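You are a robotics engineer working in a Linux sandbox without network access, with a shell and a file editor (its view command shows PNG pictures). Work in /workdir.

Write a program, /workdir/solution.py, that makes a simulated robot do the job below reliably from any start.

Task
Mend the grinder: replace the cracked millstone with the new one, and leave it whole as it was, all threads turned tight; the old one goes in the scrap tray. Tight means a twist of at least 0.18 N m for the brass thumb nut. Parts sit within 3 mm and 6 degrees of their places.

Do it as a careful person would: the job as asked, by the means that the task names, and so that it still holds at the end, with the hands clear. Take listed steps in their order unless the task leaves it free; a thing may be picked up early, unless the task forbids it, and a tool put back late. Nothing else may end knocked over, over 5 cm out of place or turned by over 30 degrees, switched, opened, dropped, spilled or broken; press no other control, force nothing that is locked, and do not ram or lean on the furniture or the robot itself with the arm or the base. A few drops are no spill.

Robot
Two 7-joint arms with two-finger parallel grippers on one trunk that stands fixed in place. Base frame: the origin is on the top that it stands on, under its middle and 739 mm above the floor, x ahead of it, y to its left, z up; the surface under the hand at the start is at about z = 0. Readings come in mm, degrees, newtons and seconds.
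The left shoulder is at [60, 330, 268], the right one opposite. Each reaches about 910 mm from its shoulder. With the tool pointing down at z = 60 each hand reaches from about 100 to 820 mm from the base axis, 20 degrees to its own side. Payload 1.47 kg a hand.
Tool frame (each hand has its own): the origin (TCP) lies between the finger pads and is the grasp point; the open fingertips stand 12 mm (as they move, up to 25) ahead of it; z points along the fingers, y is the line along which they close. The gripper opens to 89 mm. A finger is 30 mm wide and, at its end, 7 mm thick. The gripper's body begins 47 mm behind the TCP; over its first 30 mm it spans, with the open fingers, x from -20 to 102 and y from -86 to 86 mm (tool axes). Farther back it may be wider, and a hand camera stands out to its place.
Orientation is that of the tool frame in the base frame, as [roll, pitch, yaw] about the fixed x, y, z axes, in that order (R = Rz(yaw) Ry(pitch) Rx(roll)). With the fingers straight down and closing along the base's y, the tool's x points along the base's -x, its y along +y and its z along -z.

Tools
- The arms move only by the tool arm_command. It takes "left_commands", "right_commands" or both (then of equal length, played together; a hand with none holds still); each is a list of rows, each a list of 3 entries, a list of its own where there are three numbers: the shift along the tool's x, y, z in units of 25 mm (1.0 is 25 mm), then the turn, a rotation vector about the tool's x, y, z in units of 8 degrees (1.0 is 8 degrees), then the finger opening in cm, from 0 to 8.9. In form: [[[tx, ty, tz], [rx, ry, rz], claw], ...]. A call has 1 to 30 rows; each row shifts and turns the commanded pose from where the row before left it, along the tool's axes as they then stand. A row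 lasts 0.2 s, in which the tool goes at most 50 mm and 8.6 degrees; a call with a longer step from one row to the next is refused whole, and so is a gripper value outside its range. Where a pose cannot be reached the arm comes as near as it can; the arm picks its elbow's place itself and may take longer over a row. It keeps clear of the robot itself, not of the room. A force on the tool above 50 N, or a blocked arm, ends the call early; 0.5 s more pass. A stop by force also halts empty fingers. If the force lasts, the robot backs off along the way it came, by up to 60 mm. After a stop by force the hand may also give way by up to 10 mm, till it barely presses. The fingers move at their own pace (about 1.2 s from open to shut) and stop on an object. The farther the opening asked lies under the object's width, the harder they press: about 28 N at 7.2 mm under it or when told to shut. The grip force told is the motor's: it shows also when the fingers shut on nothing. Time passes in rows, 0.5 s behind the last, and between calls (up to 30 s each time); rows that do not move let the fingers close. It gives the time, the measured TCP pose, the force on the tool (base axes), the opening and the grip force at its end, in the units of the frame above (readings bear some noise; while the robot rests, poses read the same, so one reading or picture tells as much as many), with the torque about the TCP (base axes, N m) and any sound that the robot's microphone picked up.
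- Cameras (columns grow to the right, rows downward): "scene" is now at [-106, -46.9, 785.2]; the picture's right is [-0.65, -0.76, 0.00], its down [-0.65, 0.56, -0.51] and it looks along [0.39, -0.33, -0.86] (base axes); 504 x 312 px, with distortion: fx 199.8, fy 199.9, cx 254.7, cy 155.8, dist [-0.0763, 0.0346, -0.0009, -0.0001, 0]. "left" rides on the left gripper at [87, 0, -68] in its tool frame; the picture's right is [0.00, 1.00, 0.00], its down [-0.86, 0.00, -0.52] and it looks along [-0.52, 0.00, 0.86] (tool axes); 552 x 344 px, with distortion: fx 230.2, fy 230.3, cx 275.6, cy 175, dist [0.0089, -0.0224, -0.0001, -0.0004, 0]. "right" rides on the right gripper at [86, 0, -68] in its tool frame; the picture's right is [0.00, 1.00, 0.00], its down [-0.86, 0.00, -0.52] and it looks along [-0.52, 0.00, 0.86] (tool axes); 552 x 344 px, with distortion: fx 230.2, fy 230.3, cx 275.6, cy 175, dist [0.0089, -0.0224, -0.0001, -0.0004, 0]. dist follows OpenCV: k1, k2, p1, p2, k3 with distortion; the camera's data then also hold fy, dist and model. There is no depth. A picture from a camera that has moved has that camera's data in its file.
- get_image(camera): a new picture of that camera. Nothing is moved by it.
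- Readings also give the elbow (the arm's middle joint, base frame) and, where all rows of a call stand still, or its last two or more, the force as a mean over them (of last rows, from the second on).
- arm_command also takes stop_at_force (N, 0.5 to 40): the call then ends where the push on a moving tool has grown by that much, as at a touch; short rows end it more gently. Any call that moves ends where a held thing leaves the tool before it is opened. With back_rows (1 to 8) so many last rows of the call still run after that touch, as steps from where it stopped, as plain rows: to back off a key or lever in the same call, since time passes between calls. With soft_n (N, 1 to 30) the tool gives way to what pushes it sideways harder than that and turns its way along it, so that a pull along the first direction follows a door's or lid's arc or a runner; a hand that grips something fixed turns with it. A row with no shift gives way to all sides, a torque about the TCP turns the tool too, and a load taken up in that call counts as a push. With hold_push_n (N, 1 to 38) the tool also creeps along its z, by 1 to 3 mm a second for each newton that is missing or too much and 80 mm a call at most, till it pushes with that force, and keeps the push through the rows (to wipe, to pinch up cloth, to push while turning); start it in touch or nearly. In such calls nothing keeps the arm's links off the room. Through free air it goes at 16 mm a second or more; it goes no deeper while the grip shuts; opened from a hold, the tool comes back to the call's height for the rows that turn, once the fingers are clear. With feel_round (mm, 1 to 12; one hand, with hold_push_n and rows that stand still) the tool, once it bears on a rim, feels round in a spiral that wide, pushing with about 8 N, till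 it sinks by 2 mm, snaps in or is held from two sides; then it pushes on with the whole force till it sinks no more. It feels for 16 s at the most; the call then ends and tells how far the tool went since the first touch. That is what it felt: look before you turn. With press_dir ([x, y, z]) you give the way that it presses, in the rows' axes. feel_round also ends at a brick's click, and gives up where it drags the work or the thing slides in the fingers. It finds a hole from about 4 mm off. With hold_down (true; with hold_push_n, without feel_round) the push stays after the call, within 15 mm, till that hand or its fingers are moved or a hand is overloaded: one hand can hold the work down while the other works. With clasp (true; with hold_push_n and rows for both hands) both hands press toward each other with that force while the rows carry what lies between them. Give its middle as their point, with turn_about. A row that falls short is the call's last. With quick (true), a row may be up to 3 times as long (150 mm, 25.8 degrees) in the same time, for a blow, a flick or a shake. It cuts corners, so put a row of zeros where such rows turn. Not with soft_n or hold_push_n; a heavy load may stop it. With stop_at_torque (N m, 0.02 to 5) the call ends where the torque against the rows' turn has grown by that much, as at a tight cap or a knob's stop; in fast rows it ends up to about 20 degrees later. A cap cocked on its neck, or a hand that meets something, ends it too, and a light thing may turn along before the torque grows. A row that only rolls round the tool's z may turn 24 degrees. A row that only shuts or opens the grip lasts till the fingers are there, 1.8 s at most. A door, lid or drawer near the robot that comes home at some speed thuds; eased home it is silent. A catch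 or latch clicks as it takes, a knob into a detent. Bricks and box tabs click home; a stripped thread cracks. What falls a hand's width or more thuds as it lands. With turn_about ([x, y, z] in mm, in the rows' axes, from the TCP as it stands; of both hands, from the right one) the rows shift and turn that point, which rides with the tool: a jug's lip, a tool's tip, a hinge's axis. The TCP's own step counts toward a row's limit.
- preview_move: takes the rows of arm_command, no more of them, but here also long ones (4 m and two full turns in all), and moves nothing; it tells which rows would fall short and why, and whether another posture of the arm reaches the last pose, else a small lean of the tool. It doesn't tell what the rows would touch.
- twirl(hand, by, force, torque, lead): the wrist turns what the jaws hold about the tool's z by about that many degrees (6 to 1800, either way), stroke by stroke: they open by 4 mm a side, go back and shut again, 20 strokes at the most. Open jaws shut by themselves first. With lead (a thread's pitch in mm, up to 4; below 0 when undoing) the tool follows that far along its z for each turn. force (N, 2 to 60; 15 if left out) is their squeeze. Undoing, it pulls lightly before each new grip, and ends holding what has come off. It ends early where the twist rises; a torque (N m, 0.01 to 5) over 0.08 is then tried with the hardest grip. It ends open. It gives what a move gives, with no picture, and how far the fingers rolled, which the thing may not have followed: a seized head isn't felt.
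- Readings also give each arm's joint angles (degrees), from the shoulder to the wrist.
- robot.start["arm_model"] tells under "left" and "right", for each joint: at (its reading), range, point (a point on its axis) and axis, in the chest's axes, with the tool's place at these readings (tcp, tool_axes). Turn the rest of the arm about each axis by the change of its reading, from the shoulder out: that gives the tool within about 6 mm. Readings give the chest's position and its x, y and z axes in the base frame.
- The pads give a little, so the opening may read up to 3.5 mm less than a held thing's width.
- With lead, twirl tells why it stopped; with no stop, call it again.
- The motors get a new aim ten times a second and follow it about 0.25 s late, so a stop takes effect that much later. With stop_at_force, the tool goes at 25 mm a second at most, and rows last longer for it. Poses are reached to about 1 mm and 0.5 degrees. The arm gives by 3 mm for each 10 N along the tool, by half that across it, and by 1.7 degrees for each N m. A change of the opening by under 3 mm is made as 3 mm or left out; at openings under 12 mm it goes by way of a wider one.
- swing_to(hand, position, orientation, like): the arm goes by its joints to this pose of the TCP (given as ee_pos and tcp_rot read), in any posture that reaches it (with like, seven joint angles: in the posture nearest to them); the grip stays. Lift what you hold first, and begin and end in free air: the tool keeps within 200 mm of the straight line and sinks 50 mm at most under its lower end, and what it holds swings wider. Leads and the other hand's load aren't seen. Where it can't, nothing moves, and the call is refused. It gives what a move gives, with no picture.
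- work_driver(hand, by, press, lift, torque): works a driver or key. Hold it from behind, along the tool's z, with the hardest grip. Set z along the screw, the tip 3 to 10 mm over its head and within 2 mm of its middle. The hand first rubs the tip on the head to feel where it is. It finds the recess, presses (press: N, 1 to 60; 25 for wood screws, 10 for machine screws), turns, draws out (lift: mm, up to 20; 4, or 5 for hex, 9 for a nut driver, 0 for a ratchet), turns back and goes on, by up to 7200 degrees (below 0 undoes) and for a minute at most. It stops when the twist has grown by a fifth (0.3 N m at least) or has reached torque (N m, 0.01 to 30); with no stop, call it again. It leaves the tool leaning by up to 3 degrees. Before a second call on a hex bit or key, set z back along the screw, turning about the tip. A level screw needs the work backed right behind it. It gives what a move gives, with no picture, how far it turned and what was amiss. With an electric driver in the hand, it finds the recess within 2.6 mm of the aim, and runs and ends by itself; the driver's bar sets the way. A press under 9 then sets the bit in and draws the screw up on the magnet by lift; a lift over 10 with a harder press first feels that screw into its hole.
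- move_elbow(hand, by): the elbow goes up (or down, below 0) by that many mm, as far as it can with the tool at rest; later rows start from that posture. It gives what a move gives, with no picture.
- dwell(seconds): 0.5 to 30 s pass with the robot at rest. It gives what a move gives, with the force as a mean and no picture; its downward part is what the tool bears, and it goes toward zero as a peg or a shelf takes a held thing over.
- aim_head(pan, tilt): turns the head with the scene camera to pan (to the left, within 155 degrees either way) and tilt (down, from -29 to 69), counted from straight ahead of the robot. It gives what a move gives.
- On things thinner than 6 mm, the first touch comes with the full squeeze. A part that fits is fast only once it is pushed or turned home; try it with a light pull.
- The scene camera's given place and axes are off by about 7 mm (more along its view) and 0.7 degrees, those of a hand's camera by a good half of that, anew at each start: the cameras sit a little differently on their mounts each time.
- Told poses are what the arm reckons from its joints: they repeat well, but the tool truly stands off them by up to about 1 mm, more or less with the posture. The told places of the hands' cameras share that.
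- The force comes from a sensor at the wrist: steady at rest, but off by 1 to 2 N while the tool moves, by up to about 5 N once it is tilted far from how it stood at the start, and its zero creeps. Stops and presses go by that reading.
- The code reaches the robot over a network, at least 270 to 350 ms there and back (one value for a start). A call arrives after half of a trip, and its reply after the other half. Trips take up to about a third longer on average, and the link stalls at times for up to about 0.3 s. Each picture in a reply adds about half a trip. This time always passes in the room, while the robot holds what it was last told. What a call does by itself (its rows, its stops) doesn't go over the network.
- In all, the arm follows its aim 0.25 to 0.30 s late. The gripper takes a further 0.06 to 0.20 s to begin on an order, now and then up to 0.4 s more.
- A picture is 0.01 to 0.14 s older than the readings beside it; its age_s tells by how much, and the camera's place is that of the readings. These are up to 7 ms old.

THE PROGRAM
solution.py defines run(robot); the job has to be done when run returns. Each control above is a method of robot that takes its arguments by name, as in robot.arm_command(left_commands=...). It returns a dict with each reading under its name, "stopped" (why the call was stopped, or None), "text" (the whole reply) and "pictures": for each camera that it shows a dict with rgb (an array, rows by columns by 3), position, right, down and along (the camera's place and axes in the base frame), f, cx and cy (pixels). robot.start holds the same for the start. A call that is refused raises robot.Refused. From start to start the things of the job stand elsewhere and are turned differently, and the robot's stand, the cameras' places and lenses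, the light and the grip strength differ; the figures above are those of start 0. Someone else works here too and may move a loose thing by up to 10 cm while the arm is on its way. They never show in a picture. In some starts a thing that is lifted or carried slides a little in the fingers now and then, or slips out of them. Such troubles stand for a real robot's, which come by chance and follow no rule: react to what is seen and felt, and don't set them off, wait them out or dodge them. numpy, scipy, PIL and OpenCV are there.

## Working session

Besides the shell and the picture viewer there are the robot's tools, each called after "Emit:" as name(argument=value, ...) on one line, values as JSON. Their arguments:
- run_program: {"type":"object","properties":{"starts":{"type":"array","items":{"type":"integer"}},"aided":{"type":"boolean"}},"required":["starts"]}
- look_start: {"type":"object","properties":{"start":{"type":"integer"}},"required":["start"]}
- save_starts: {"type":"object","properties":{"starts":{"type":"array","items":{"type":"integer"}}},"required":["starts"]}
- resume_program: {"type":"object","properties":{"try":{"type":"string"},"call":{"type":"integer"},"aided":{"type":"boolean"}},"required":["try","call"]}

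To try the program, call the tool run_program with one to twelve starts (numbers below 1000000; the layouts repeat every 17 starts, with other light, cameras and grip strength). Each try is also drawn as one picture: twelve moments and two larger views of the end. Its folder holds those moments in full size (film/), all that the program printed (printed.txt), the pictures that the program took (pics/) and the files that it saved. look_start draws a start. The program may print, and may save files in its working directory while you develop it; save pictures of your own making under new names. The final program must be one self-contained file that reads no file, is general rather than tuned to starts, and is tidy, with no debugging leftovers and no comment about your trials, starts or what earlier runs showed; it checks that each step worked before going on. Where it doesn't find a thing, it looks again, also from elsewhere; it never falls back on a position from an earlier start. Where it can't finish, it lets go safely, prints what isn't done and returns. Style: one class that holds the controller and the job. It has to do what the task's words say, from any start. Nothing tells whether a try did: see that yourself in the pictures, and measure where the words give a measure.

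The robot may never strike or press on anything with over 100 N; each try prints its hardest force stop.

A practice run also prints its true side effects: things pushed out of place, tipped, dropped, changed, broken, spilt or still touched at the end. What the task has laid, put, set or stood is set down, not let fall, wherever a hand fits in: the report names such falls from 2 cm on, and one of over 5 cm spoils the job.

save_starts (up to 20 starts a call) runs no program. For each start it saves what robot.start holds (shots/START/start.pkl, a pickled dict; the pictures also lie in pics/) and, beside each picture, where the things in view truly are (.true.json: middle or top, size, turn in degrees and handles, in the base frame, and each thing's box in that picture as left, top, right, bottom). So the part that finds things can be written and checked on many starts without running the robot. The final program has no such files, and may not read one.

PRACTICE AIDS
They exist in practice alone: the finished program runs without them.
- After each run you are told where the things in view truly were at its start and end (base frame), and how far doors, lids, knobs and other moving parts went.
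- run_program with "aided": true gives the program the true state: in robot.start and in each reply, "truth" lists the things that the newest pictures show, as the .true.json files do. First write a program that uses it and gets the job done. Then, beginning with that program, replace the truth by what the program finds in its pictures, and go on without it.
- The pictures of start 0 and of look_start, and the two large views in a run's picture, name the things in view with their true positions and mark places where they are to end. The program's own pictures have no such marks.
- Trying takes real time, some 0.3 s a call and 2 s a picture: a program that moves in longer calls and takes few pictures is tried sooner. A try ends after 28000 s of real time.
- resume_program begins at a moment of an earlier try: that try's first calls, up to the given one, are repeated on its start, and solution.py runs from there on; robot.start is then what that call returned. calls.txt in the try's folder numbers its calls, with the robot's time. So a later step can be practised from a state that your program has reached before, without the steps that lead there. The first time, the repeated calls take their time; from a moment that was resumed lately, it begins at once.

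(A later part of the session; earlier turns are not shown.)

```bash
cd /workdir && sed -n 330,640p src/b_job.py
```

```text
        yaws = np.arange(0, PERIODS.get(name, 15), 15)
        scores = np.array([[likeness(view, name, origins, yaw) for view in views] for yaw in yaws])
        total, found = (scores.max(1) + scores.mean(1)) / 2, []
        for _ in range(4):
            k, i = np.unravel_index(total.argmax(), total.shape)
            pose, score = self.recognise(name, views[scores[k, :, i].argmax()], upright(origins[i], yaws[k]), 14)
            found.append((pose, score * total[k, i] ** (0.5 if name in self.unsure else 1)))
            total[:, apart(origins, origins[i]) < 45] = 0
        pose, score = max(found, key=lambda result: result[1])
        if score < (0.25 if name == "base" else 0.5):
            return False
        self.places[name] = pose
        self.strayed.discard(name)
        return True

    def outlooks(self, name):
        """Stances from which to look for a thing: down on its last place from two sides, then from afar."""
        hands = sorted(HANDS, key=lambda hand: hand != self.busy)
        for hand in hands if name in self.places else ():
            yaws = np.arange(0, 360, 20)
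            stances = stances_at(self.places[name][0] * [1, 1, 0] + 270 * UP - 20 * bearing(yaws), yaws, -19)
            room = self.rate(hand, stances, 89, heights=(0,))
            room -= 0.02 * np.abs(wrap(yaws - self.stance(hand)[3]))
            for _ in range(2):
                if room.max() > 10:
                    yield hand, stances[room.argmax()]
                room[np.abs(wrap(yaws - yaws[room.argmax()])) < 70] = 0
        for aside, hand in product((0, 35, -35, 70, -70), hands):
            arm = self.arms[hand]
            yield hand, from_polar(arm, to_polar(arm, self.rests[hand].stance) + [0, aside, 0, 0, 0])

    def seek(self, name):
        """Look for a thing from one side after another, till it is found."""
        for hand, stance in self.outlooks(name):
            self.claw[hand] = 89
            with suppress(LookupError):
                self.travel(hand, stance)
                if self.find(name, [self.look(hand)]):
                    return
        raise RuntimeError(f"the {name} is nowhere to be seen")

    def locate(self, name, view, reach):
        """Measure how a thing lies on the table, near where it should be."""
        pose, score = self.recognise(name, view, self.places[name], reach)
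        spin = 3 * (name in PERIODS or 1 < tilt_of(pose) < 179)
        (origin, axes), support = fit(view, SHAPES[name], pose, LEVEL, (3, 3, 1, 0, 0, spin))
        if score < 0.45 or support < 0.4:
            self.stray(name)
        self.places[name] = np.r_[origin[:2], pose[0][2]], axes
        return self.places[name]

    def locate_base(self, view, height):
        """Measure where the grinder's axis is at this height. It is never taken for granted, as it yields to a push."""
        origin, axes = self.places["base"]
        pose = np.r_[origin[:2], height], axes
        step, score = search(view, stacked(self.stack, None, -height), pose, LEVEL, lattice((16, 1), (16, 1)),
                             (0.004, 0.004, 0, 0, 0, 0))
        if score < 0.35:
            self.stray("base")
        (origin, axes), _ = fit(view, stacked(self.stack, ["base"], -height), shifted(pose, LEVEL, step), LEVEL,
                                (3, 3, 1.5, 0.3, 0.3, 1))
        self.places["base"] = upright(origin - height * UP, heading(axes[:, 0]))

    def locate_top(self, view):
        """Measure how the topmost part sits on the grinder; one that has fallen may hang anywhere on the spindle."""
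        name, (origin, axes) = self.stack[-1], self.places["base"]
        shape, frame = stacked(self.stack, [name], -SEATS[name]), axes
        pose = origin + (SEATS[name] + self.proud) * UP, axes @ turn([0, CRANK_SAG * (name == "crank"), 0])
        spin = (12, 1.5) if name == "crank" else None
        steps = lattice((2, 1), (2, 1), (4 if name == "nut" else 2, 1), None, None, spin)
        if name in self.unsure:
            shape, reach = SHAPES[name], (SPINDLE_TOP - SEATS[name]) / 2
            steps = lattice((3, 1.5), (3, 1.5), (reach + 1, 1), None, None, spin) + np.eye(6)[2] * (reach - self.proud)
        step, score = search(view, shape, pose, frame, steps, (0.01, 0.01, 0.0003, 0, 0, 0.002))
        slack = (1.5, 1.5, 1, 0, 0.5, 3) if name == "crank" else (1.5, 1.5, 1, 0, 0, 0)
        pose, support = fit(view, shape, shifted(pose, frame, step * [0, 0, 1, 1, 1, 1]), frame, slack,
                            step * [1, 1, 0, 0, 0, 0])
        if score < 0.4 or support < 0.35:
            self.stray(name, "isn't in its seat")
        proud = pose[0][2] - origin[2] - SEATS[name]
        self.proud = proud if proud > (0 if name == "nut" else 3) else 0.0
        self.unsure.discard(name)
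        return np.r_[pose[0][:2], origin[2] + SEATS[name] + self.proud], pose[1]

    def locate_load(self, view):
        """Measure how the held part lies in the fingers: it can slide along the pads and pivot between them."""
        (shape, pose), frame = view.load, turn(self.stance(self.held.hand)[3] * UP)
        view, costs = without(view, "load"), (0.006, 0, 0.004, 0, 0.002, 0)
        slack = np.array([2, 0.5, 0.6, 0, 0.7, 1.5 * (self.held.name == "crank")])
        near, near_score = search(view, shape, pose, frame, lattice((3, 1), (1, 0.5), (2, 1)), costs)
        far, far_score = search(view, shape, pose, frame, lattice((8, 1), None, (12, 1), None, (16, 4)), costs)
        if far_score > near_score + 0.05:
            pose, support = fit(view, shape, shifted(pose, frame, far), frame, slack * [1, 1, 3, 1, 4, 1])
        else:
            pose, support = fit(view, shape, pose, frame, slack, near)
        self.held.seen = support > 0.3
        if self.held.seen:
            self.held.pose = compose(invert(view.tool), pose)

    # ------------------------------------------------------------------ choosing grips and places

    def choose_station(self):
        """Pick the arm that does the work, and the side from which it reaches in under the spindle's top."""
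        origin, axes = self.places["base"]
        offs, choices = np.arange(-150, 151, 15), []
        for hand, arm in self.arms.items():
            azimuth = heading(origin - arm.foot)
            tops = np.vstack([mounting_stances("nut", origin + SEATS["nut"] * UP, azimuth + np.array([0, -90, 90])),
                              mounting_stances("crank", origin + SEATS["crank"] * UP, heading(-axes[:, 0]))])
            sides = mounting_stances(NEW, origin + SEATS[NEW] * UP, azimuth + offs)
            room = np.minimum(self.rate(hand, sides, 89, ["base"], heights=(170, 85, 0)),
                              self.rate(hand, tops, 50, ["base"], heights=(55, 0)).min())
            merit = np.minimum(room, 20) + 0.1 * room - 0.02 * (np.abs(offs) + apart(origin, arm.foot))
            merit += 6 * (hand == self.worker and self.station_yaw is not None)
            choices += [choice for choice in zip(merit, room, [hand] * len(offs), azimuth + offs) if choice[1] > -5]
        if not choices:
            raise RuntimeError("neither arm has room to work on the grinder")
        *_, self.worker, self.station_yaw = max(choices)

    def best_grip(self, name, pose, options):
        """The best of the stances that the options hold for each hand, to grip the part at the pose."""
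        skip = [name] + ["tray"] * (self.floor_at(pose[0]) == TRAY_FLOOR)
        grips = [SimpleNamespace(merit=-np.inf, room=-np.inf)]
        for hand, stances in options.items():
            if len(stances):
                off = np.abs(to_polar(self.arms[hand], stances)[:, 3])
                room = np.where(off < 172, self.rate(hand, stances, wide(name), skip), -1000)
                merit = np.minimum(room, 16) + 0.15 * room - 0.02 * off + 0.12 * np.minimum(stances[:, 4], 0)
                merit -= 5 * (hand != self.worker)
                for spoilt in self.spoilt:
                    merit -= 12 * (apart(stances, spoilt) < 15) * (np.abs(wrap(stances - spoilt)[:, 3:]).max(1) < 18)
                k = merit.argmax()
                grips.append(SimpleNamespace(hand=hand, stance=stances[k], room=room[k], merit=merit[k]))
        return max(grips, key=lambda grip: grip.merit)

    def next_grip(self, name, pose):
        """The best grip that gets the part on: one that rights it, or that takes it to the tray or the grinder."""
        stances = handle_stances(name, pose)
        if tilt_of(pose) > 8:
            options = dict.fromkeys(HANDS, stances[[rights(stance, pose) for stance in stances]])
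        elif name == OLD:
            there, options = handle_stances(name, upright(self.tray_floor())), {}
            for hand in HANDS:
                leans = there[self.rate(hand, there, wide(name), [name, "tray"]) > 8, 4]
                options[hand] = stances[np.isin(stances[:, 4], leans)]
        else:
            yaws = [heading(-pose[1][:, 0])] if name == "crank" else np.arange(0, 360, 10)
            options = {self.worker: mounting_stances(name, pose[0], yaws)}
        return self.best_grip(name, pose, options)

    def choose_grip(self, name):
        """The grip that gets a part on; where that has no room, any with which it can be taken elsewhere."""
        pose = self.places[name]
        grip = self.next_grip(name, pose)
        if grip.room < 8 or grip.merit < 0:
            other = self.best_grip(name, pose, dict.fromkeys(HANDS, handle_stances(name, pose)))
            grip = other if other.merit > grip.merit + 3 else grip
        if grip.room < -3:
            raise RuntimeError(f"no hand has room to take the {name}")
        return grip

    def tray_floor(self):
        return np.r_[self.places["tray"][0][:2], TRAY_FLOOR]

    def load_stances(self, points, yaws):
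        """The stances with these yaws in which the held part rests on the points."""
        origin, axes = self.held.pose
        stances = stances_at(points, yaws, resting_lean(axes[:, 2]))
        tools = attitudes(stances)
        stances[..., :2] -= (tools @ origin)[..., :2]
        stances[..., 2] -= (tools[..., 2, :] @ np.vstack([self.load_points(), origin]).T).min(-1)
        return stances

    def choose_spot(self):
        """A free place for the held part, from which it can be taken for its next step, and the hand's yaw there."""
        name, hand = self.held.name, self.held.hand
        foot, base = self.arms[hand].foot, self.places["base"][0]
        spots, margin = self.room.ground[::3, ::3].reshape(-1, 3), self.room.margin[::3, ::3].ravel()
        azimuth, free = heading((spots - foot).T), self.gaps(hand, spots + 10 * UP) - GRIPS[name][0] / 2
        cost = 0.06 * apart(spots, base) - 0.3 * np.minimum(free, 80) + 0.3 * np.maximum(120 - margin, 0)
        cost += 0.05 * np.abs(azimuth - heading(base - foot)) + np.maximum(np.abs(azimuth) - 110, 0)
        for other in {NEW, "tray"} & set(self.places):
            cost += 0.3 * np.maximum(190 - apart(spots, self.places[other][0]), 0)
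        usable = np.all([margin > 75, free > 30, apart(spots, foot) > 240, apart(spots, foot) < 640]
                        + [apart(spots, spoilt) > 80 for spoilt in self.spoilt], 0)
        offs = np.arange(-165, 166, 15)
        swivel = np.abs(offs - to_polar(self.arms[hand], self.stance(hand))[3]) + np.abs(offs) / 2
        order = np.flatnonzero(usable)[cost[usable].argsort()]
        for batch in np.array_split(order, len(order) // 60 + 1) if len(order) else ():
            stances = self.load_stances(spots[batch, None], azimuth[batch, None] + offs)
            room = self.rate(hand, stances.reshape(-1, 5), wide(name), laden=True).reshape(len(batch), -1)
            total = np.where(room > 12, cost[batch, None] + 0.05 * swivel - 0.7 * room, np.inf)
            for k in total.min(1).argsort()[:np.isfinite(total).any(1).sum()]:
                stance = stances[k, total[k].argmin()]
                pose = compose((stance[:3], attitudes(stance)), self.held.pose)
                if self.next_grip(name, pose).room > 12 and self.way(hand, stance + lifted(HOVER)) is not None:
                    return spots[batch[k]], stance[3]
        raise RuntimeError(f"there is no free place for the {name}")

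    # ------------------------------------------------------------------ taking and setting down

    def close_on(self, name, hand, pose):
        """Shut the fingers on the part that lies at the pose; they draw it to their middle."""
        self.set_claw(hand, 0)
        if abs(self.opening(hand) - GRIPS[name][0]) > 5:
            self.set_claw(hand, wide(name))
            self.spoilt.append(self.stance(hand))
            self.stray(name, "wasn't between the fingers")
        if name != "crank" and tilt_of(pose) < 1:
            pose = upright(pose[0], self.stance(hand)[3])
        origin, axes = compose(invert(self.tool(hand)), pose)
        origin[1] -= min(placed((origin, axes), np.array([HANDLES[name], middle_of(name)]))[:, 1], key=abs)
        self.held = SimpleNamespace(name=name, hand=hand, pose=(origin, axes), seen=True)

    def let_go(self):
        name, hand, self.held = self.held.name, self.held.hand, None
        self.set_claw(hand, GRIPS[name][0] + 14)

    def pick(self, name):
        """Take a part from the table, looking again on the way, since it may have been moved."""
        planned, grip = self.places[name], self.choose_grip(name)
        hand, self.claw[grip.hand] = grip.hand, wide(name)
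        self.travel(hand, grip.stance + lifted(HOVER))
        pose = self.locate(name, self.look(hand), 24)
        self.unsure.discard(name)
        if apart(pose[0], planned[0]) > 8 or pose[1][:, 2] @ planned[1][:, 2] < 0.96:
            return
        self.reach_down(hand, carried(grip.stance, planned, pose))
        pose = self.locate(name, self.look(hand), 6)
        stance = carried(grip.stance, planned, pose)
        if abs((stance - self.stance(hand))[:3] @ bearing(stance[3])) > 1.3:
            self.line(hand, stance, stop_at_force=4)
        self.close_on(name, hand, pose)
        del self.places[name]
        self.rise(hand, stance[2] + HOVER)

    def set_down(self, point, yaw):
        """Set the held part down on the point by touch, and see that it stays there."""
        name, hand = self.held.name, self.held.hand
        stance = self.load_stances(point, yaw)
        self.travel(hand, stance + lifted(HOVER))
        view = self.look(hand)
        self.locate_load(view)
        around = ring(GRIPS[name][0] / 2 + 8, 0, 24) + point
        around = around[visible(view, around)]
        if point[2] == TRAY_FLOOR:
            self.locate("tray", view, 24)
            point = self.tray_floor()
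        elif len(around) > 5 and sample(view.tints["table"], project(view, around)).mean() < 0.6:
            self.spoil(stance, f"the place chosen for the {name} isn't free")
        stance = self.load_stances(point, yaw)
        stance[2] = max(stance[2], point[2] + finger_depth(GRIPS[name][0], stance[4]))
        self.line(hand, stance + lifted(30), stop_at_force=8)
        touched = self.sink(hand, stance - lifted(12), stance[2] + np.array([1, -3, -7]), 2)
        if not touched or self.stance(hand)[2] > stance[2] + (8 if self.held.seen else 16):
            self.spoil(stance, f"the {name} didn't meet the table where it should")
        origin, axes = self.load_pose()
        self.places[name] = upright(np.r_[origin[:2], point[2]], heading(axes[:, 0]))
        if axes[2, 2] < 0.98 or not self.held.seen:
            self.places[name] = origin, axes
            self.unsure.add(name)
        self.let_go()
        self.rise(hand, stance[2] + HOVER)
        self.locate(name, self.look(hand), 9)

    def park(self):
        self.set_down(*self.choose_spot())

    def scrap(self):
        """Lay the old stone in the tray; where the grip on it can't get in there, stand it aside for another."""
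        hand = self.held.hand
        stances = self.load_stances(self.tray_floor(), np.arange(0, 360, 10))
        grip = self.best_grip(OLD, upright(self.tray_floor()), {hand: stances})
        if grip.room < 6 or grip.merit < -5:
            self.park()
            return
        self.set_down(self.tray_floor(), grip.stance[3])
        self.scrapped = apart(self.places[OLD][0], self.tray_floor()) < 20 and tilt_of(self.places[OLD]) < 8

    # ------------------------------------------------------------------ work on the grinder

    def over_grinder(self, name):
        """The stance that grips the part in its seat, and the one from which the hand goes down to it."""
        origin, axes = self.places["base"]
        yaw = {"nut": heading(origin - self.arms[self.worker].foot), "crank": heading(-axes[:, 0])}
        stance = mounting_stances(name, origin + SEATS[name] * UP, yaw.get(name, self.station_yaw))
        return stance, stance + lifted(max(OVER_SPINDLE - SEATS[name], 50))

    def inspect(self):
        """Take a close look at the grinder, and settle which arm works on it from which side."""
        self.choose_station()
        self.claw[self.worker] = 89
        self.travel(self.worker, self.over_grinder("nut")[1])
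        view, shape = self.look(self.worker), stacked(self.stack)
        pose, _ = self.recognise("base", view, self.places["base"], 24)
        step, _ = search(view, shape, pose, LEVEL, lattice(*[None] * 5, (180 if "crank" in self.stack else 10, 1)))
        self.places["base"] = shifted(pose, LEVEL, step)
        self.locate_base(view, SEATS["crank"])
        self.choose_station()
        self.inspected = True

    def look_at_top(self):
        """Measure the grinder and its topmost part from where the working hand is."""
        view = self.look(self.worker)
        self.locate_base(view, min(SEATS[self.stack[-1]] + self.proud + 10, 205))
        return self.locate_top(view)

    def approach(self):
        """Bring the open fingers to just above the topmost part on the grinder, and measure how it sits."""
        name, hand = self.stack[-1], self.worker
        self.claw[hand] = wide(name)
```

```bash
cd /workdir && sed -n 640,920p src/b_job.py
```

```text
        self.claw[hand] = wide(name)
        stance, hover = self.over_grinder(name)
        self.travel(hand, hover)
        if name in self.unsure:
            self.look_at_top()
        elif hover[2] > stance[2] + self.proud + 60:
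            self.locate_base(self.look(hand), SEATS[name] + 40)
        if hover[2] > stance[2] + self.proud + 60:
            self.reach_down(hand, self.over_grinder(name)[0] + lifted(self.proud + 45))
        return self.look_at_top()

    def take_off(self):
        """Lift the topmost part off the spindle."""
        name, hand = self.stack[-1], self.worker
        origin, axes = pose = self.approach()
        level = stance = mounting_stances(name, origin, self.over_grinder(name)[0][3])
        if name == "crank":
            sag, hub = np.degrees(np.arcsin(-axes[2, 0])), placed(pose, middle_of(name))
            level = np.r_[hub[:2], level[2], heading(-axes[:, 0]), 0]
            stance = np.r_[hub + turn(sag * axes[:, 1]) @ (level[:3] - hub), level[3], -sag]
        self.reach_down(hand, stance)
        if name == "nut":
            self.unscrew(stance)
        else:
            self.close_on(name, hand, pose)
        self.stack.pop()
        self.proud = 0.0
        if name == "crank":
            self.line(hand, level + lifted(2), 1.5)
        self.rise(hand, self.over_grinder(name)[1][2])

    def turn_back(self, stance):
        """Roll the open hand round to the stance."""
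        arm = self.arms[self.worker]
        angle = to_polar(arm, self.stance(self.worker))[3] - to_polar(arm, stance)[3]
        if abs(angle) > 12:
            self.roll(self.worker, angle - 5 * np.sign(angle))
        self.line(self.worker, stance)

    def thread_holds(self):
        """Whether the thread keeps the gripped nut from following a light pull."""
        return self.rows(self.worker, [(0, 0, -0.6, 0, 0, 0)] * 10, stop_at_force=4) is not None

    def unscrew(self, stance):
        """Undo the nut by half turns, till a light pull finds it free. Ends holding it."""
        hand, seated = self.worker, stance - lifted(self.proud)
        if self.proud < 2:
            self.call("twirl", hand=hand, by=-40, force=40, lead=-PITCH)
        for _ in range(20):
            self.claw[hand] = GRIPS["nut"][0] + 12
            self.turn_back(seated + [0, 0, self.proud, -90, 0])
            self.close_on("nut", hand, upright(np.r_[seated[:2], SEATS["nut"] + self.proud]))
            self.roll(hand, -180)
            self.proud = min(self.proud + PITCH / 2, THREAD)
            if not self.thread_holds():
                return
            self.let_go()
        raise LookupError("the nut doesn't come off")

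    def screw_down(self):
        """Run the nut down by half turns till it is snug, tighten it, and see that it sits on the crank."""
        hand = self.worker
        seated = mounting_stances("nut", self.approach()[0] - self.proud * UP, self.over_grinder("nut")[0][3])
        self.reach_down(hand, seated + lifted(self.proud))
        for _ in range(20):
            self.claw[hand] = GRIPS["nut"][0] + 12
            self.turn_back(seated + [0, 0, self.proud, 90, 0])
            self.close_on("nut", hand, upright(np.r_[seated[:2], SEATS["nut"] + self.proud]))
            snug = self.roll(hand, 180, stop_at_torque=SNUG_TORQUE)
            self.proud = max(self.proud - PITCH / 2, 0)
            self.let_go()
            if snug:
                break
        self.turn_back(seated + [0, 0, self.proud, 30, 0])
        stop = self.call("twirl", hand=hand, by=180, force=40, torque=TIGHT_TORQUE, lead=PITCH)
        self.set_claw(hand, wide("nut"))
        self.rise(hand, self.over_grinder("nut")[1][2])
        self.look_at_top()
        self.tight = "rose to the torque" in (stop or "") and self.proud < 2.5

    def mountable(self):
        """Whether the held part lies in the working hand as the grinder needs it."""
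        name, stance = self.held.name, self.load_stances(np.zeros(3), 0)
        ahead, _, above, _, lean = stance - mounting_stances(name, np.zeros(3), 0)
        axes = attitudes(stance) @ self.held.pose[1]
        return (self.held.hand == self.worker and self.held.seen and axes[2, 2] > 0.99 and -3 < above < 9
                and abs(ahead) < (2.5 if name == "nut" else 8) and abs(lean) < (3 if name == "nut" else 6)
                and (name != "crank" or axes[0, 0] < -0.97))

    def take_aim(self, yaw):
        """Measure the held part and the grinder in one picture. Gives the stance that brings it into its seat."""
        name, view = self.held.name, self.look(self.worker)
        self.locate_load(view)
        if not self.mountable():
            raise LookupError(f"the {name} has shifted in the fingers")
        self.locate_base(view, min([*LEDGES[name], 205]))
        origin, axes = self.places["base"]
        if name == "crank":
            yaw = heading(axes[:, 0]) + self.stance(self.worker)[3] - heading(self.load_pose()[1][:, 0])
        elif name == "hopper":
            origin = self.locate_top(view)[0] - SEATS["cover"] * UP
        return self.load_stances(origin + (SEATS[name] + THREAD * (name == "nut")) * UP, yaw)

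    def feel_in(self, aim):
        """Let the held part down to the aim; where it catches on a ledge, try the likeliest place not yet tried."""
        name, hand = self.held.name, self.worker
        ledges = aim[2] + np.array([*LEDGES[name], SEATS[name]]) - SEATS[name]
        offsets = lattice((3, 0.2), (3, 0.2))[:, :3]
        odds = (1 + np.square(offsets / [1.4, 1, 1]).sum(1)) ** -2.5
        offsets, play = offsets @ turn(aim[3] * UP).T, 0.35 if name == "crank" else 0.9
        for _ in range(12):
            best = offsets[ndimage.gaussian_filter(odds.reshape(31, 31), 3).argmax()]
            touched = self.sink(hand, aim + np.r_[best[:2], -6, 0, 0], ledges, 2, ledges[0] + 3)
            for _ in range(2):
                here = self.stance(hand)
                if touched and aim[2] + 3 < here[2] < ledges[-2:][0] - 3:
                    touched = self.sink(hand, np.r_[here[:2], aim[2] - 6, aim[3:]], ledges, 5)
            missed = self.stance(hand) - aim
            if touched and missed[2] < 3:
                return
            if not touched:
                break
            odds *= 1 - 0.9 * np.exp(-0.5 * (apart(offsets, missed) / play) ** 4)
        raise LookupError(f"the {name} doesn't go into its seat")

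    def put_on(self):
        """Put the held part into its seat and see that it sits; of the nut, start the thread."""
        name, hand = self.held.name, self.worker
        stance, hover = self.over_grinder(name)
        yaw = stance[3] + 88 * (name == "nut")
        self.travel(hand, self.load_stances(self.places["base"][0] + (SEATS[name] + hover[2] - stance[2]) * UP, yaw))
        aim = self.take_aim(yaw)
        if name in ("cover", "hopper"):
            self.reach_down(hand, aim + lifted(LEDGES[name][0] - SEATS[name] + 38))
            aim = self.take_aim(yaw)
        self.feel_in(aim)
        if name == "nut":
            self.roll(hand, 175, hold_push_n=3)
            if not self.thread_holds():
                raise LookupError("the nut's thread didn't take")
        self.stack.append(name)
        self.proud = (THREAD - PITCH / 2) * (name == "nut")
        self.let_go()
        self.claw[hand] = wide(name)
        self.rise(hand, self.stance(hand)[2] + 45)
        self.look_at_top()
        self.rise(hand, hover[2])

    # ------------------------------------------------------------------ the job

    def get_ready(self):
        """Raise both hands to where their cameras overlook the table, and find the things of the job."""
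        for hand, arm in self.arms.items():
            stance = from_polar(arm, np.array([300, to_polar(arm, self.stance(hand))[1], 600, 0, -31]))
            self.claw[hand] = 89
            self.line(hand, stance, 40)
            self.rests[hand] = SimpleNamespace(stance=stance, joints=self.joints(hand))
        views = [self.look(camera) for camera in (*HANDS, "scene")]
        self.map_room(views)
        for name in ("base", "tray", NEW):
            if not self.find(name, views):
                self.seek(name)
        self.map_room(views)

    def regain(self):
        """Look for a thing that has strayed; on the spindle first, if it was lost over the grinder."""
        name = min(self.strayed)
        if self.held:
            self.park()
            return
        if name in TILTS and apart(self.places[name][0], self.places["base"][0]) < 40:
            self.stack.append(name)
            self.strayed.remove(name)
            del self.places[name]
            with suppress(LookupError):
                self.approach()
            self.back_off()
        if name in self.strayed:
            self.seek(name)
            self.inspected &= name != "base"

    def back_off(self):
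        """Go straight up till the hand and its load are clear. A load that sticks on the spindle is left there."""
        hand = self.busy
        if not self.held:
            self.set_claw(hand, max(self.claw[hand], self.opening(hand) + 14 * (self.claw[hand] == 0)))
        stance = self.stance(hand)
        lowest = self.load_pose()[0][2] if self.held else stance[2] - finger_depth(self.opening(hand), stance[4]) - 4
        at_grinder = "base" in self.places and apart(stance, self.places["base"][0]) < 60
        try:
            self.rise(hand, stance[2] + (OVER_SPINDLE + 12 * (not self.held) if at_grinder else HOVER) - lowest)
        except LookupError:
            if self.held:
                self.abandon_load()
            raise

    def abandon_load(self):
        """Let the held part down till it rests on something, and let go of it."""
        name, hand = self.held.name, self.held.hand
        self.sink(hand, self.stance(hand) - lifted(self.load_pose()[0][2] + 10), force=3)
        self.places[name] = upright(self.load_pose()[0] * [1, 1, 0])
        self.let_go()
        self.stray(name, "had to be left")

    def advance(self):
        """Do the next thing that the state of the job asks for."""
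        built = self.stack[1:] == list(BUILDING[:len(self.stack) - 1]) and (not self.proud or "nut" in self.stack)
        due = OLD if not self.scrapped else BUILDING[min(len(self.stack), len(BUILDING)) - 1]
        if self.strayed:
            self.regain()
        elif self.held:
            if self.held.name == OLD:
                self.scrap()
            elif built and self.held.name == due and self.mountable():
                self.put_on()
            else:
                self.park()
        elif not self.inspected:
            self.inspect()
        elif not built:
            self.take_off()
        elif "nut" in self.stack:
            self.screw_down()
        else:
            self.pick(due)

    def work(self):
        """Advance the job till it is done, backing off after each step that went amiss."""
        self.get_ready()
        tries, trouble = Counter(), "the job doesn't get on"
        while not self.tight:
            stage = tuple(self.stack), self.scrapped
            tries[stage] += 1
            if tries[stage] > 24:
                raise RuntimeError(trouble)
            try:
                self.advance()
            except LookupError as error:
                trouble = str(error)
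                with suppress(LookupError):
                    self.back_off()

    def leave(self):
        """Set down what is still held, and take the hands clear."""
        for step in (self.back_off, self.park, self.abandon_load):
            if self.held:
                with suppress(LookupError, RuntimeError):
                    step()
        if self.room:
            with suppress(LookupError):
                self.back_off()
                self.retire(self.busy)

    def run(self):
        try:
            self.work()
        except RuntimeError as error:
            self.leave()
            left = [f"the {name} isn't on the grinder" for name in BUILDING if name not in self.stack]
            left += ["the cracked millstone isn't in the tray"] * (not self.scrapped)
            left += ["the nut isn't tight"] * (OLD not in self.stack and "nut" in self.stack)
            print(f"Stopped, as {error}. Not done: {'; '.join(left)}.")
        else:
            self.leave()


def run(robot):
    GrinderJob(robot).run()
```

```bash
cd /workdir && cat dev/tail.py dev/sim.py dev/data.py dev/ov.py dev/rp.py dev/st.py dev/lg.sh dev/lf.sh
```

```text
# ---------------------------------------------------------------- DEV ONLY
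import pickle, traceback, time, copy
np.set_printoptions(precision=1, suppress=True, linewidth=220)
RESUME = None


class Proxy:
    def __init__(s, robot, replay=None):
        s.r = robot; s.Refused = robot.Refused; s.start = replay[0][2] if replay else robot.start
        s.log = [('start', {}, s.start)]; s.replay = replay or []; s.f = open('log.txt', 'w'); s.depth = 0
        s.truth = {}; s.ctx = []; s.pics = 0; s.note(s.start); s.t = 0

    def note(s, rep):
        for x in rep.get('truth', []) or []: s.truth[x['name']] = x

    def w(s, *a):
        print('  ' * s.depth + ' '.join(str(x) for x in a), file=s.f, flush=True)

    def __getattr__(s, name):
        def f(**kw):
            n = len(s.log)
            if n < len(s.replay):
                nm, k0, rep = s.replay[n]
                assert nm == name, (n, nm, name)
                if isinstance(rep, str):
                    s.log.append((name, kw, rep)); raise s.Refused(rep)
            else:
                try: rep = getattr(s.r, name)(**kw)
                except s.Refused as e:
                    s.log.append((name, kw, str(e))); s.w(f'#{n}', name, 'REFUSED', e); raise
            s.log.append((name, kw, rep)); s.note(rep)
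            h = kw.get('hand') or ('left' if 'left_commands' in kw else 'right')
            if name == 'get_image': s.w(f'#{n} pic', kw['camera']); return rep
            s.t = rep['time_s']
            opts = {k: (len(v) if k.endswith('commands') else v) for k, v in kw.items() if k not in ('hand', 'position', 'orientation', 'like')}
            R = Rotation.from_euler('xyz', rep[h + '_tcp_rot'], degrees=True).as_matrix()
            yl = np.array([wrap(heading(R[:, 1]) + 90), np.degrees(np.arctan2(-R[2, 0], -R[2, 2])), np.degrees(np.arcsin(R[2, 1]))])
            s.w(f'#{n} {s.t:.0f}s', name.replace('arm_command', 'cmd'), h[0], ' '.join(f'{k.replace("left_commands", "n").replace("right_commands", "n")}={v}' for k, v in opts.items()), np.array(rep[h + '_ee_pos']), yl,
                'F', np.array(rep[h + '_ft_force']), 'Tz', rep[h + '_ft_torque'][2], 'op', rep[h + '_opening'], 'STOP ' + rep['stopped'][:(60 if name == 'arm_command' else 300)] if rep['stopped'] else '')
            extra = [l for l in rep['text'].split('\n') if l and not l.startswith(('left_', 'right_', 'chest', 'head', 'time_s', 'truth', 'stopped', 'Stopped'))]
            if extra and (name != 'arm_command' or 'sound' in ' '.join(extra) or 'feel_round' in kw): s.w('    ', ' | '.join(extra)[:400])
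            return rep
        return f


TRUE = dict(base='grinder base', tray='scrap', nut='brass thumb nut')


def true_pose(P, name):
    t = P.truth.get(TRUE.get(name, name)) or next((v for k, v in P.truth.items() if name in k), None)
    if not t: return None
    if name == 'tray': return np.r_[t['top'][:2], 0], t['yaw'], 0
    return np.array(t['centre']) - [0, 0, t['size'][2] / 2], t['yaw'], t.get('tilt')


def versus(P, name, pose, job, hand=None):
    t = true_pose(P, name)
    text = f'{name} at {pose[0]} yaw {heading(pose[1][:, 0]):.1f} tilt {tilt_of(pose):.1f}'
    if t is None: return text
    centre = pose[0] + pose[1] @ [37.5, 0, 20] - 20 * UP if name == 'crank' else pose[0]
    if name not in ('base', 'tray', 'crank'):
        half = middle_of(name)[2]; centre = pose[0] + half * (pose[1][:, 2] - UP)
    d = (centre - t[0]) @ turn(job.stance(hand or job.busy)[3] * UP)
    return text + f' ERR {d} true yaw {t[1]} tilt {t[2]}'


def snapshot(job):
    d = copy.deepcopy({k: v for k, v in vars(job).items() if k not in ('robot', 'room', 'arms', 'state')})
    d['state'] = {k: v for k, v in job.state.items() if k.startswith(('left', 'right'))}
    return d


def run(robot):
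    replay = None
    if RESUME: replay = pickle.load(open(f'/workdir/runs/{RESUME[0]}/log.pkl', 'rb'))['log'][:RESUME[1] + 1]
    P = Proxy(robot, replay)
    g = globals(); last = {}
    for fn in ('fit', 'search'):
        def wrapf(fn, f0):
            def f(*a, **k):
                r = f0(*a, **k); last[fn[0]] = max(round(float(r[1]), 2), last.get(fn[0], 0)); return r
            return f
        g[fn] = wrapf(fn, g[fn])
    def trace(name):
        f0 = getattr(GrinderJob, name)
        def f(self, *a, **k):
            vis = name.startswith('locate') or name in ('find', 'calibrate')
            what = 'base' if name == 'locate_base' else self.held.name if name == 'locate_load' else self.stack[-1] if name == 'locate_top' else a[0] if vis else None
            if not vis: P.w('>', name, *[x for x in a if isinstance(x, (str, int, float, list))], self.held.name if self.held else self.stack[-1] if name == 'take_off' else ''); P.depth += 1
            else: before = snapshot(self); last.clear()
            t0 = time.process_time()
            try: r = f0(self, *a, **k)
            except Exception as e:
                if not getattr(e, 'told', 0): P.w('!!', name, repr(e), last if vis else ''); P.notes.append(f'#{len(P.log) - 1} {e}'); e.told = 1
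                raise
            finally:
                if not vis: P.depth -= 1
                else: P.ctx.append(dict(fn=name, what=what, call=len(P.log) - 1, args=[x for x in a if isinstance(x, (str, int, float))], truth=dict(P.truth), before=before, after=snapshot(self)))
            if name == 'calibrate': P.w('= mount', what, self.mounts[what][0][0], round(self.mounts[what][1], 2), last)
            elif name == 'find' and not r: P.w('= find', what, 'NOT FOUND', last)
            elif vis:
                pose = compose(a[0].tool, self.held.pose) if name == 'locate_load' else r if name == 'locate_top' else self.places[what]
                P.ctx[-1]['result'] = pose
                P.w('=', name, versus(P, what, pose, self), last, f'off {self.held.pose[0]} lean {resting_lean(self.held.pose[1][:, 2]):.1f}' if name == 'locate_load' else '', f'{time.process_time() - t0:.1f}s')
            if name == 'choose_station': P.w('= station', self.worker, round(self.station_yaw))
            if name == 'choose_grip': P.w('= grip', r.hand, r.stance, round(r.room), round(r.merit))
            return r
        setattr(GrinderJob, name, f)
    for name in dir(GrinderJob):
        if name.startswith('locate') or name in TRACED: trace(name)
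    job = GrinderJob(P); t0 = time.process_time(); P.notes = []
    if HOOK: HOOK(job, P)
    try: job.run()
    except Exception:
        P.w(traceback.format_exc()); print(traceback.format_exc()[-300:])
    finally:
        pickle.dump(dict(log=P.log, ctx=P.ctx), open('log.pkl', 'wb'))
        print('calls', len(P.log), 'time', P.t, 'cpu', round(time.process_time() - t0), 'tight', job.tight, '|'.join(P.notes)[:330])


HOOK = None
TRACED = 'find calibrate seek back_off abandon_load inspect choose_station choose_grip take_off park scrap pick put_on set_down unscrew screw_down feel_in regain leave approach'.split()
"""Offline kinematic dry run of the whole job: real survey pictures, perfect vision, no physics."""
import sys,time; sys.path[:0]=['/workdir/dev']
exec(open('/workdir/src/a_head.py').read()+open('/workdir/src/b_job.py').read())
from data import *
np.set_printoptions(precision=1, suppress=True, linewidth=220)
class Fake:
    Refused=ValueError
    def __init__(s,start): s.start=start; s.next=None
    def get_image(s,camera): return s.next
def put(j,h,st,q=None):
    j.state[h+'_ee_pos']=st[:3]-j.offset(h); j.state[h+'_tcp_rot']=Rotation.from_matrix(attitudes(st)).as_euler('xyz',degrees=True)
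    j.state[h+'_joint angles']=natural_postures(j.arms[h],st[None,None])[0][0,0] if q is None else q
def job_for(s,cls=GrinderJob):
    l,T=survey(s); r=Fake(l[0][2]); j=cls(r); V=[]
    for t,c,rep in l[1:]:
        if t!='survey': continue
        r.next=rep
        if c!='scene':
            p,R=compose(camera_pose(rep['pictures'][c]),invert(HAND_CAMERA))
            j.state[c+'_ee_pos']=p; j.state[c+'_tcp_rot']=Rotation.from_matrix(R).as_euler('xyz',degrees=True)
            st=j.stance(c); put(j,c,st); j.rests[c]=SimpleNamespace(stance=st,joints=j.joints(c))
        V.append(GrinderJob.look(j,c))
    return j,V,T
class Dry(GrinderJob):
    def note(s,*a): s.out.append(' '.join(str(x) for x in a))
    def look(s,c): return SimpleNamespace(tints={},load=None)
    def follow(s,h,path,**o):
        s.busy=h; path=np.array(path); P=[s.stance(h)]
        for st in path:
            ch=np.r_[st[:3]-P[-1][:3],wrap(st[3:]-P[-1][3:])]; n=int(max(np.linalg.norm(ch[:3])/44,np.hypot(*ch[3:])/7))+1; P+=list(P[-1]+ch*np.arange(1,n+1)[:,None]/n)
        q,ok=postures(s.arms[h],s.joints(h),np.array(P[1:])[None]); put(s,h,P[-1],q[0,-1]); s.n+=len(P); s.state[h+'_opening']=s.claw[h] or s.opening(h)
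        if not ok.all(): s.note('UNREACHED',h,P[-1])
        if q[0,:,3].min()<40: s.note('J4',round(q[0,:,3].min()))
    def rows(s,h,steps,**o): s.busy=h
    def call(s,c,**k):
        if c=='move_elbow': put(s,k['hand'],s.stance(k['hand'])); s.n+=10
    def close_on(s,name,h,pose):
        s.state[h+'_opening']=GRIPS[name][0]; GrinderJob.close_on(s,name,h,pose)
    def unscrew(s,st): s.close_on('nut',s.worker,upright(np.r_[st[:2],211]))
    def screw_down(s): s.approach(); s.tight=True
    def thread_holds(s): return True
    def locate(s,name,v,reach):
        if name in s.moves and reach==6:
            s.true[name]=s.moves.pop(name)(s); s.note('MOVED',name[:4],s.true[name][0],round(tilt_of(s.true[name]))); s.stray(name)
        return s.places[name]
    def find(s,name,views): s.places[name]=s.true[name]; s.strayed.discard(name); return True
    def locate_base(s,v,h): pass
    def locate_load(s,v): pass
    def locate_top(s,v): s.proud=0; return s.places['base'][0]+SEATS[s.stack[-1]]*UP,s.places['base'][1]
    def feel_in(s,aim): s.follow(s.worker,[aim])
    def inspect(s):
        s.choose_station(); s.travel(s.worker,s.over_grinder('nut')[1]); s.inspected=True
        s.note(s.worker,round(wrap(s.station_yaw-heading(s.places['base'][0]-s.arms[s.worker].foot))))
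    def set_down(s,point,yaw):
        name,h=s.held.name,s.held.hand; st=s.load_stances(point,yaw); s.travel(h,st+lifted(HOVER)); s.follow(h,[st]); o,A=s.load_pose()
        s.places[name]=(o,A) if A[2,2]<.98 else upright(np.r_[o[:2],point[2]],heading(A[:,0])); s.let_go(); s.rise(h,st[2]+HOVER); s.marks.append((point,yaw))
        if name==OLD or h!=s.worker or abs(st[4]-GRIPS[name][2])>1: s.note('set',name[:4],h[0],round(st[4]),'tray'*bool(point[2]))
    def choose_grip(s,name):
        g=GrinderJob.choose_grip(s,name)
        if g.room<12 or g.hand!=s.worker or g.stance[4]!=GRIPS[name][2]: s.note('grip',name[:4],g.hand[0],g.stance[4],'room',round(g.room))
        return g
    def advance(s):
        try: GrinderJob.advance(s)
        except LookupError as e:
            if 'where it was' not in str(e): s.note('!!',e)
            raise
    def get_ready(s): pass
def draw(j,T=None):
    H=(j.room.gaps<0).sum(-1)*10
    im=np.zeros(H.shape+(3,),np.uint8); im[j.room.table]=(60,80,140); im[H>0]=np.stack([H*0+100,H*.9,H*.9],-1)[H>0]
    im=cv2.resize(im[::-1,::-1],None,fx=2,fy=2,interpolation=0)
    P=lambda x,y:(int((1095-y)/5),int((1095-x)/5))
    n,d=j.room.wall; t=np.array([-n[1],n[0],0]); cv2.line(im,P(*(n*d+900*t)[:2]),P(*(n*d-900*t)[:2]),(0,0,255),1)
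    for k,pose in j.first.items():
        for p in placed(pose,hull(SHAPES[k])): cv2.circle(im,P(*p[:2]),0,(0,255,0))
    if T and 'grinder leaflet' in T:
        x=T['grinder leaflet']; b=cv2.boxPoints(((x['centre'][0],x['centre'][1]),tuple(x['size'][:2]),x['yaw'])); cv2.polylines(im,[np.array([P(*p) for p in b])],True,(255,255,255),1)
    for y in (330,-330): cv2.circle(im,P(60,y),10,(255,0,0),1)
    for p,y in j.marks+[(j.places['base'][0],j.station_yaw or 0)]: cv2.circle(im,P(*p[:2]),4,(255,255,0)); cv2.line(im,P(*p[:2]),P(*(p+80*bearing(y))[:2]),(255,255,0),1)
    return im[40:-40,50:-30]
def save(ims,cols):
    while len(ims)%cols: ims.append(ims[0]*0)
    cv2.imwrite('/workdir/view/b.png',np.vstack([np.hstack(ims[i:i+cols]) for i in range(0,len(ims),cols)]))
def dry(s,moves=None,quiet=False):
    j,V,T=job_for(s,Dry); t0=time.time(); j.out=[]; j.marks=[]; j.n=0; j.moves=moves or {}; j.true={}
    for name,tn in (('base','grinder base'),('tray','tray'),(NEW,NEW)): j.places[name]=upright([*T[tn]['centre'][:2],0],T[tn]['yaw'])
    j.first=dict(j.places); j.map_room(V); j.run()
    print(s,'OK' if j.tight else 'FAIL','|'.join(j.out)[:700],'rows',j.n,f'{time.time()-t0:.0f}s',flush=True)
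    return j,T
if __name__=='__main__':
    save([draw(*dry(s)) for s in [int(a) for a in sys.argv[1:]] or range(17)],4)
import pickle,glob,numpy as np
def survey(s):
    l=pickle.load(open(f'/workdir/runs/{"013" if s<9 else "014"}_start{s}/log.pkl','rb'))
    T={}
    for t,c,r in l:
        for x in r.get('truth',[]): T[x['name']]=x
    T['tray']=dict(centre=T['scrap']['top'],yaw=T['scrap']['yaw'])
    return l,T
import sys; sys.path[:0]=['dev','src']
from a_head import *
import pickle
CT=np.array([[0,1,0],[-0.857,0,-0.5153],[-0.5153,0,0.857]])
def mk(p,mount=None,opening=None):
    v=mk0(p,mount); v.edges=edge_field(v.rgb); v.tool=None; v.load=None; v.opening=opening
    if opening is not None:
        R=Rotation.from_matrix(v.axes.T@CT).as_matrix(); v.tool=(v.position-R@[86.5,0,-68],R)
    return v
def mk0(p,mount=None):
    return SimpleNamespace(rgb=p['rgb'].astype(np.float32),position=np.array(p['position'],float),axes=np.array([p['right'],p['down'],p['along']],float),f=p['f'],fy=p['fy'],cx=p['cx'],cy=p['cy'],dist=p['dist'],mount=np.zeros(6) if mount is None else mount)
def overlay(v,items,sc=4,size=(100,100),centre=None,gam=0.6,flip=True,sp=2.5,txt=''):
    allp=[]
    for shape,pose in items:
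        P,_=in_sight(v,shape,pose,sp); allp.append(project(v,P@pose[1].T+pose[0]))
    q=np.vstack(allp); c=(allp[0].min(0)+allp[0].max(0))/2 if centre is None else centre
    M=np.array([[sc,0,sc*(size[0]-c[0])],[0,sc,sc*(size[1]-c[1])]],float)
    if flip: M=np.array([[-sc,0,sc*(size[0]+c[0])],[0,-sc,sc*(size[1]+c[1])]],float)
    im=cv2.warpAffine((255*(v.rgb[...,::-1]/255.)**gam).astype(np.uint8),M,(int(2*sc*size[0]),int(2*sc*size[1])),flags=cv2.INTER_CUBIC)
    for u in q@M[:,:2].T+M[:,2]: cv2.circle(im,(int(round(u[0])),int(round(u[1]))),1,(255,255,0),-1)
    cv2.putText(im,txt,(4,14),0,0.5,(0,255,255),1)
    return im
def save(ims,cols):
    while len(ims)%cols: ims.append(ims[0]*0)
    cv2.imwrite('/workdir/view/b.png',np.vstack([np.hstack(ims[i:i+cols]) for i in range(0,len(ims),cols)]))
"""Replay helpers: contexts of the locate calls of a dev run."""
import sys,pickle,copy; sys.path[:0]=['/workdir/dev']
exec(open('/workdir/src/a_head.py').read()+open('/workdir/src/b_job.py').read())
np.set_printoptions(precision=1, suppress=True, linewidth=220)
import re
_t=open('/workdir/dev/tail.py').read(); exec(_t[_t.index('TRUE ='):_t.index('def run(robot)')])
class Fake:
    Refused=ValueError
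    def __init__(s,start): s.start=start; s.next=None
    def get_image(s,camera): return s.next
_c={}
def load(run):
    if run not in _c: _c.clear(); _c[run]=pickle.load(open(f'/workdir/runs/{run}/log.pkl','rb'))
    return _c[run]
def setup(run,c):
    L=load(run)['log']; r=Fake(L[0][2]); j=GrinderJob(r); c=copy.deepcopy(c)
    j.state.update(c['state']); j.stack=c['stack']; j.places=c['places']; j.held=c['held']; j.worker=c['worker']; j.mounts=c['mounts']; j.table_colour=c['colour']
    n=c['call']
    while L[n][0]!='get_image': n-=1
    r.next=L[n][2]; r.truth=c['truth']; return j,j.look(L[n][1]['camera']),r
def overlay(v,items,sc=4,size=(70,70),centre=None,gam=0.6,flip=True,sp=2.5,txt=''):
    allp=[]
    for shape,pose in items:
        P,_=in_sight(v,shape,pose,sp); allp.append(project(v,P@pose[1].T+pose[0]))
    c=(allp[0].min(0)+allp[0].max(0))/2 if centre is None else centre
    M=np.array([[-sc,0,sc*(size[0]+c[0])],[0,-sc,sc*(size[1]+c[1])]],float)
    im=cv2.warpAffine((255*(v.rgb[...,::-1]/255.)**gam).astype(np.uint8),M,(int(2*sc*size[0]),int(2*sc*size[1])),flags=cv2.INTER_CUBIC)
    for q,col in zip(allp,[(255,255,0),(0,0,255),(0,255,0)]):
        for u in q@M[:,:2].T+M[:,2]: cv2.circle(im,(int(round(u[0])),int(round(u[1]))),1,col,-1)
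    cv2.putText(im,txt,(4,14),0,0.5,(0,255,255),1)
    return im
def save(ims,cols):
    while len(ims)%cols: ims.append(ims[0]*0)
    cv2.imwrite('/workdir/view/b.png',np.vstack([np.hstack(ims[i:i+cols]) for i in range(0,len(ims),cols)]))
def show(run,c,sc=3,size=(80,80)):
    j,v,r=setup(run,c); items=[]
    name='base' if c['fn']=='locate_base' else j.held.name if c['fn']=='locate_load' else c['args'][0]
    shape=stacked(j.stack,['base']) if name=='base' else stacked(j.stack,[name],-SEATS[name]) if c['fn']=='locate_mounted' else SHAPES[name]
    prior=j.load_pose() if c['fn']=='locate_load' else (j.places['base'][0]+SEATS[name]*UP,j.places['base'][1]) if c['fn']=='locate_mounted' else j.places[name]
    if 'result' in c: items.append((shape,c['result'][1]))
    items.append((shape,prior))
    return overlay(v,items,sc,size,txt=f"{run} #{c['call']} {c['fn'][7:]} {name}")
if __name__=='__main__':
    ims=[]; sc=float(sys.argv[1]); 
    for a in sys.argv[2:]:
        run,calls=a.split(':')
        for k in calls.split(','):
            for c in load(run)['ctx']:
                if c['call']==int(re.sub('[a-z]','',k)) and (k[-1].isdigit() or (c['fn']+'_t')[7]==k[-1]): ims.append(show(run,c,sc,(240/sc,240/sc)))
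    save(ims,min(3,len(ims)))
"""ERR statistics from logs: st.py glob"""
import sys,re,glob,numpy as np,collections
np.set_printoptions(precision=1,suppress=True)
D=collections.defaultdict(list)
for pat in sys.argv[1:]:
  for f in sorted(glob.glob(f'/workdir/runs/{pat}*/log.txt')):
    stack=[]; lean=0;z=0
    for l in open(f):
        d=(len(l)-len(l.lstrip()))//2; l=l.strip()
        if l.startswith('>'): stack=stack[:d]+[l.split()[1]]
        m=re.match(r'#\d+ \d+s .*?\[([^\]]*)\] \[([^\]]*)\]',l)
        if m: lean=float(m[2].split()[1]); z=float(m[1].split()[2])
        m=re.match(r'= (locate\w*) (.*?) at .*ERR \[([^\]]*)\]',l)
        if m: D[(m[1][7:],m[2][-9:],(stack[:d] or ['-'])[-1],'lean' if lean>20 else 'top','hi' if z>240 else 'lo')].append(np.array(m[3].split(),float))
for k in sorted(D):
    a=np.array(D[k]); print(*k,len(a),np.median(a,0),a.std(0))
#!/bin/bash
# lg.sh run from to : log lines between two call numbers
awk -v a=$2 -v b=${3:-99999} '{ if (match($0,/#[0-9]+ /)) n=substr($0,RSTART+1,RLENGTH-2)+0; if (n>=a && n<=b && $0 !~ /pic (left|right|scene)$/ && $0 !~ /^ *(File|~|\^|try:|self\.|Traceback|raise)/) print }' /workdir/runs/$1/log.txt | sed -E 's/ +/ /g; s/\[ /[/g; s/stopped in row/row/; s/\((left|right) hand\)//; s/the force on the tool changed.*/force/; s/stop_at_force/saf/; s/true yaw/ty/' | cut -c1-${W:-200}
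#!/bin/bash
W=175 /workdir/dev/lg.sh "$@" | sed -E 's/yaw [-0-9.]+ tilt 0.0 //; s/ [0-9.]+s$//; s/ Tz [-0-9.]+//; s/ cmd / /; s/: the force on the tool cha.*/ force/; s/ ty [-0-9.]+ tilt 0 / /; s/.match.: /m/; s/.fit.: /f/'
```

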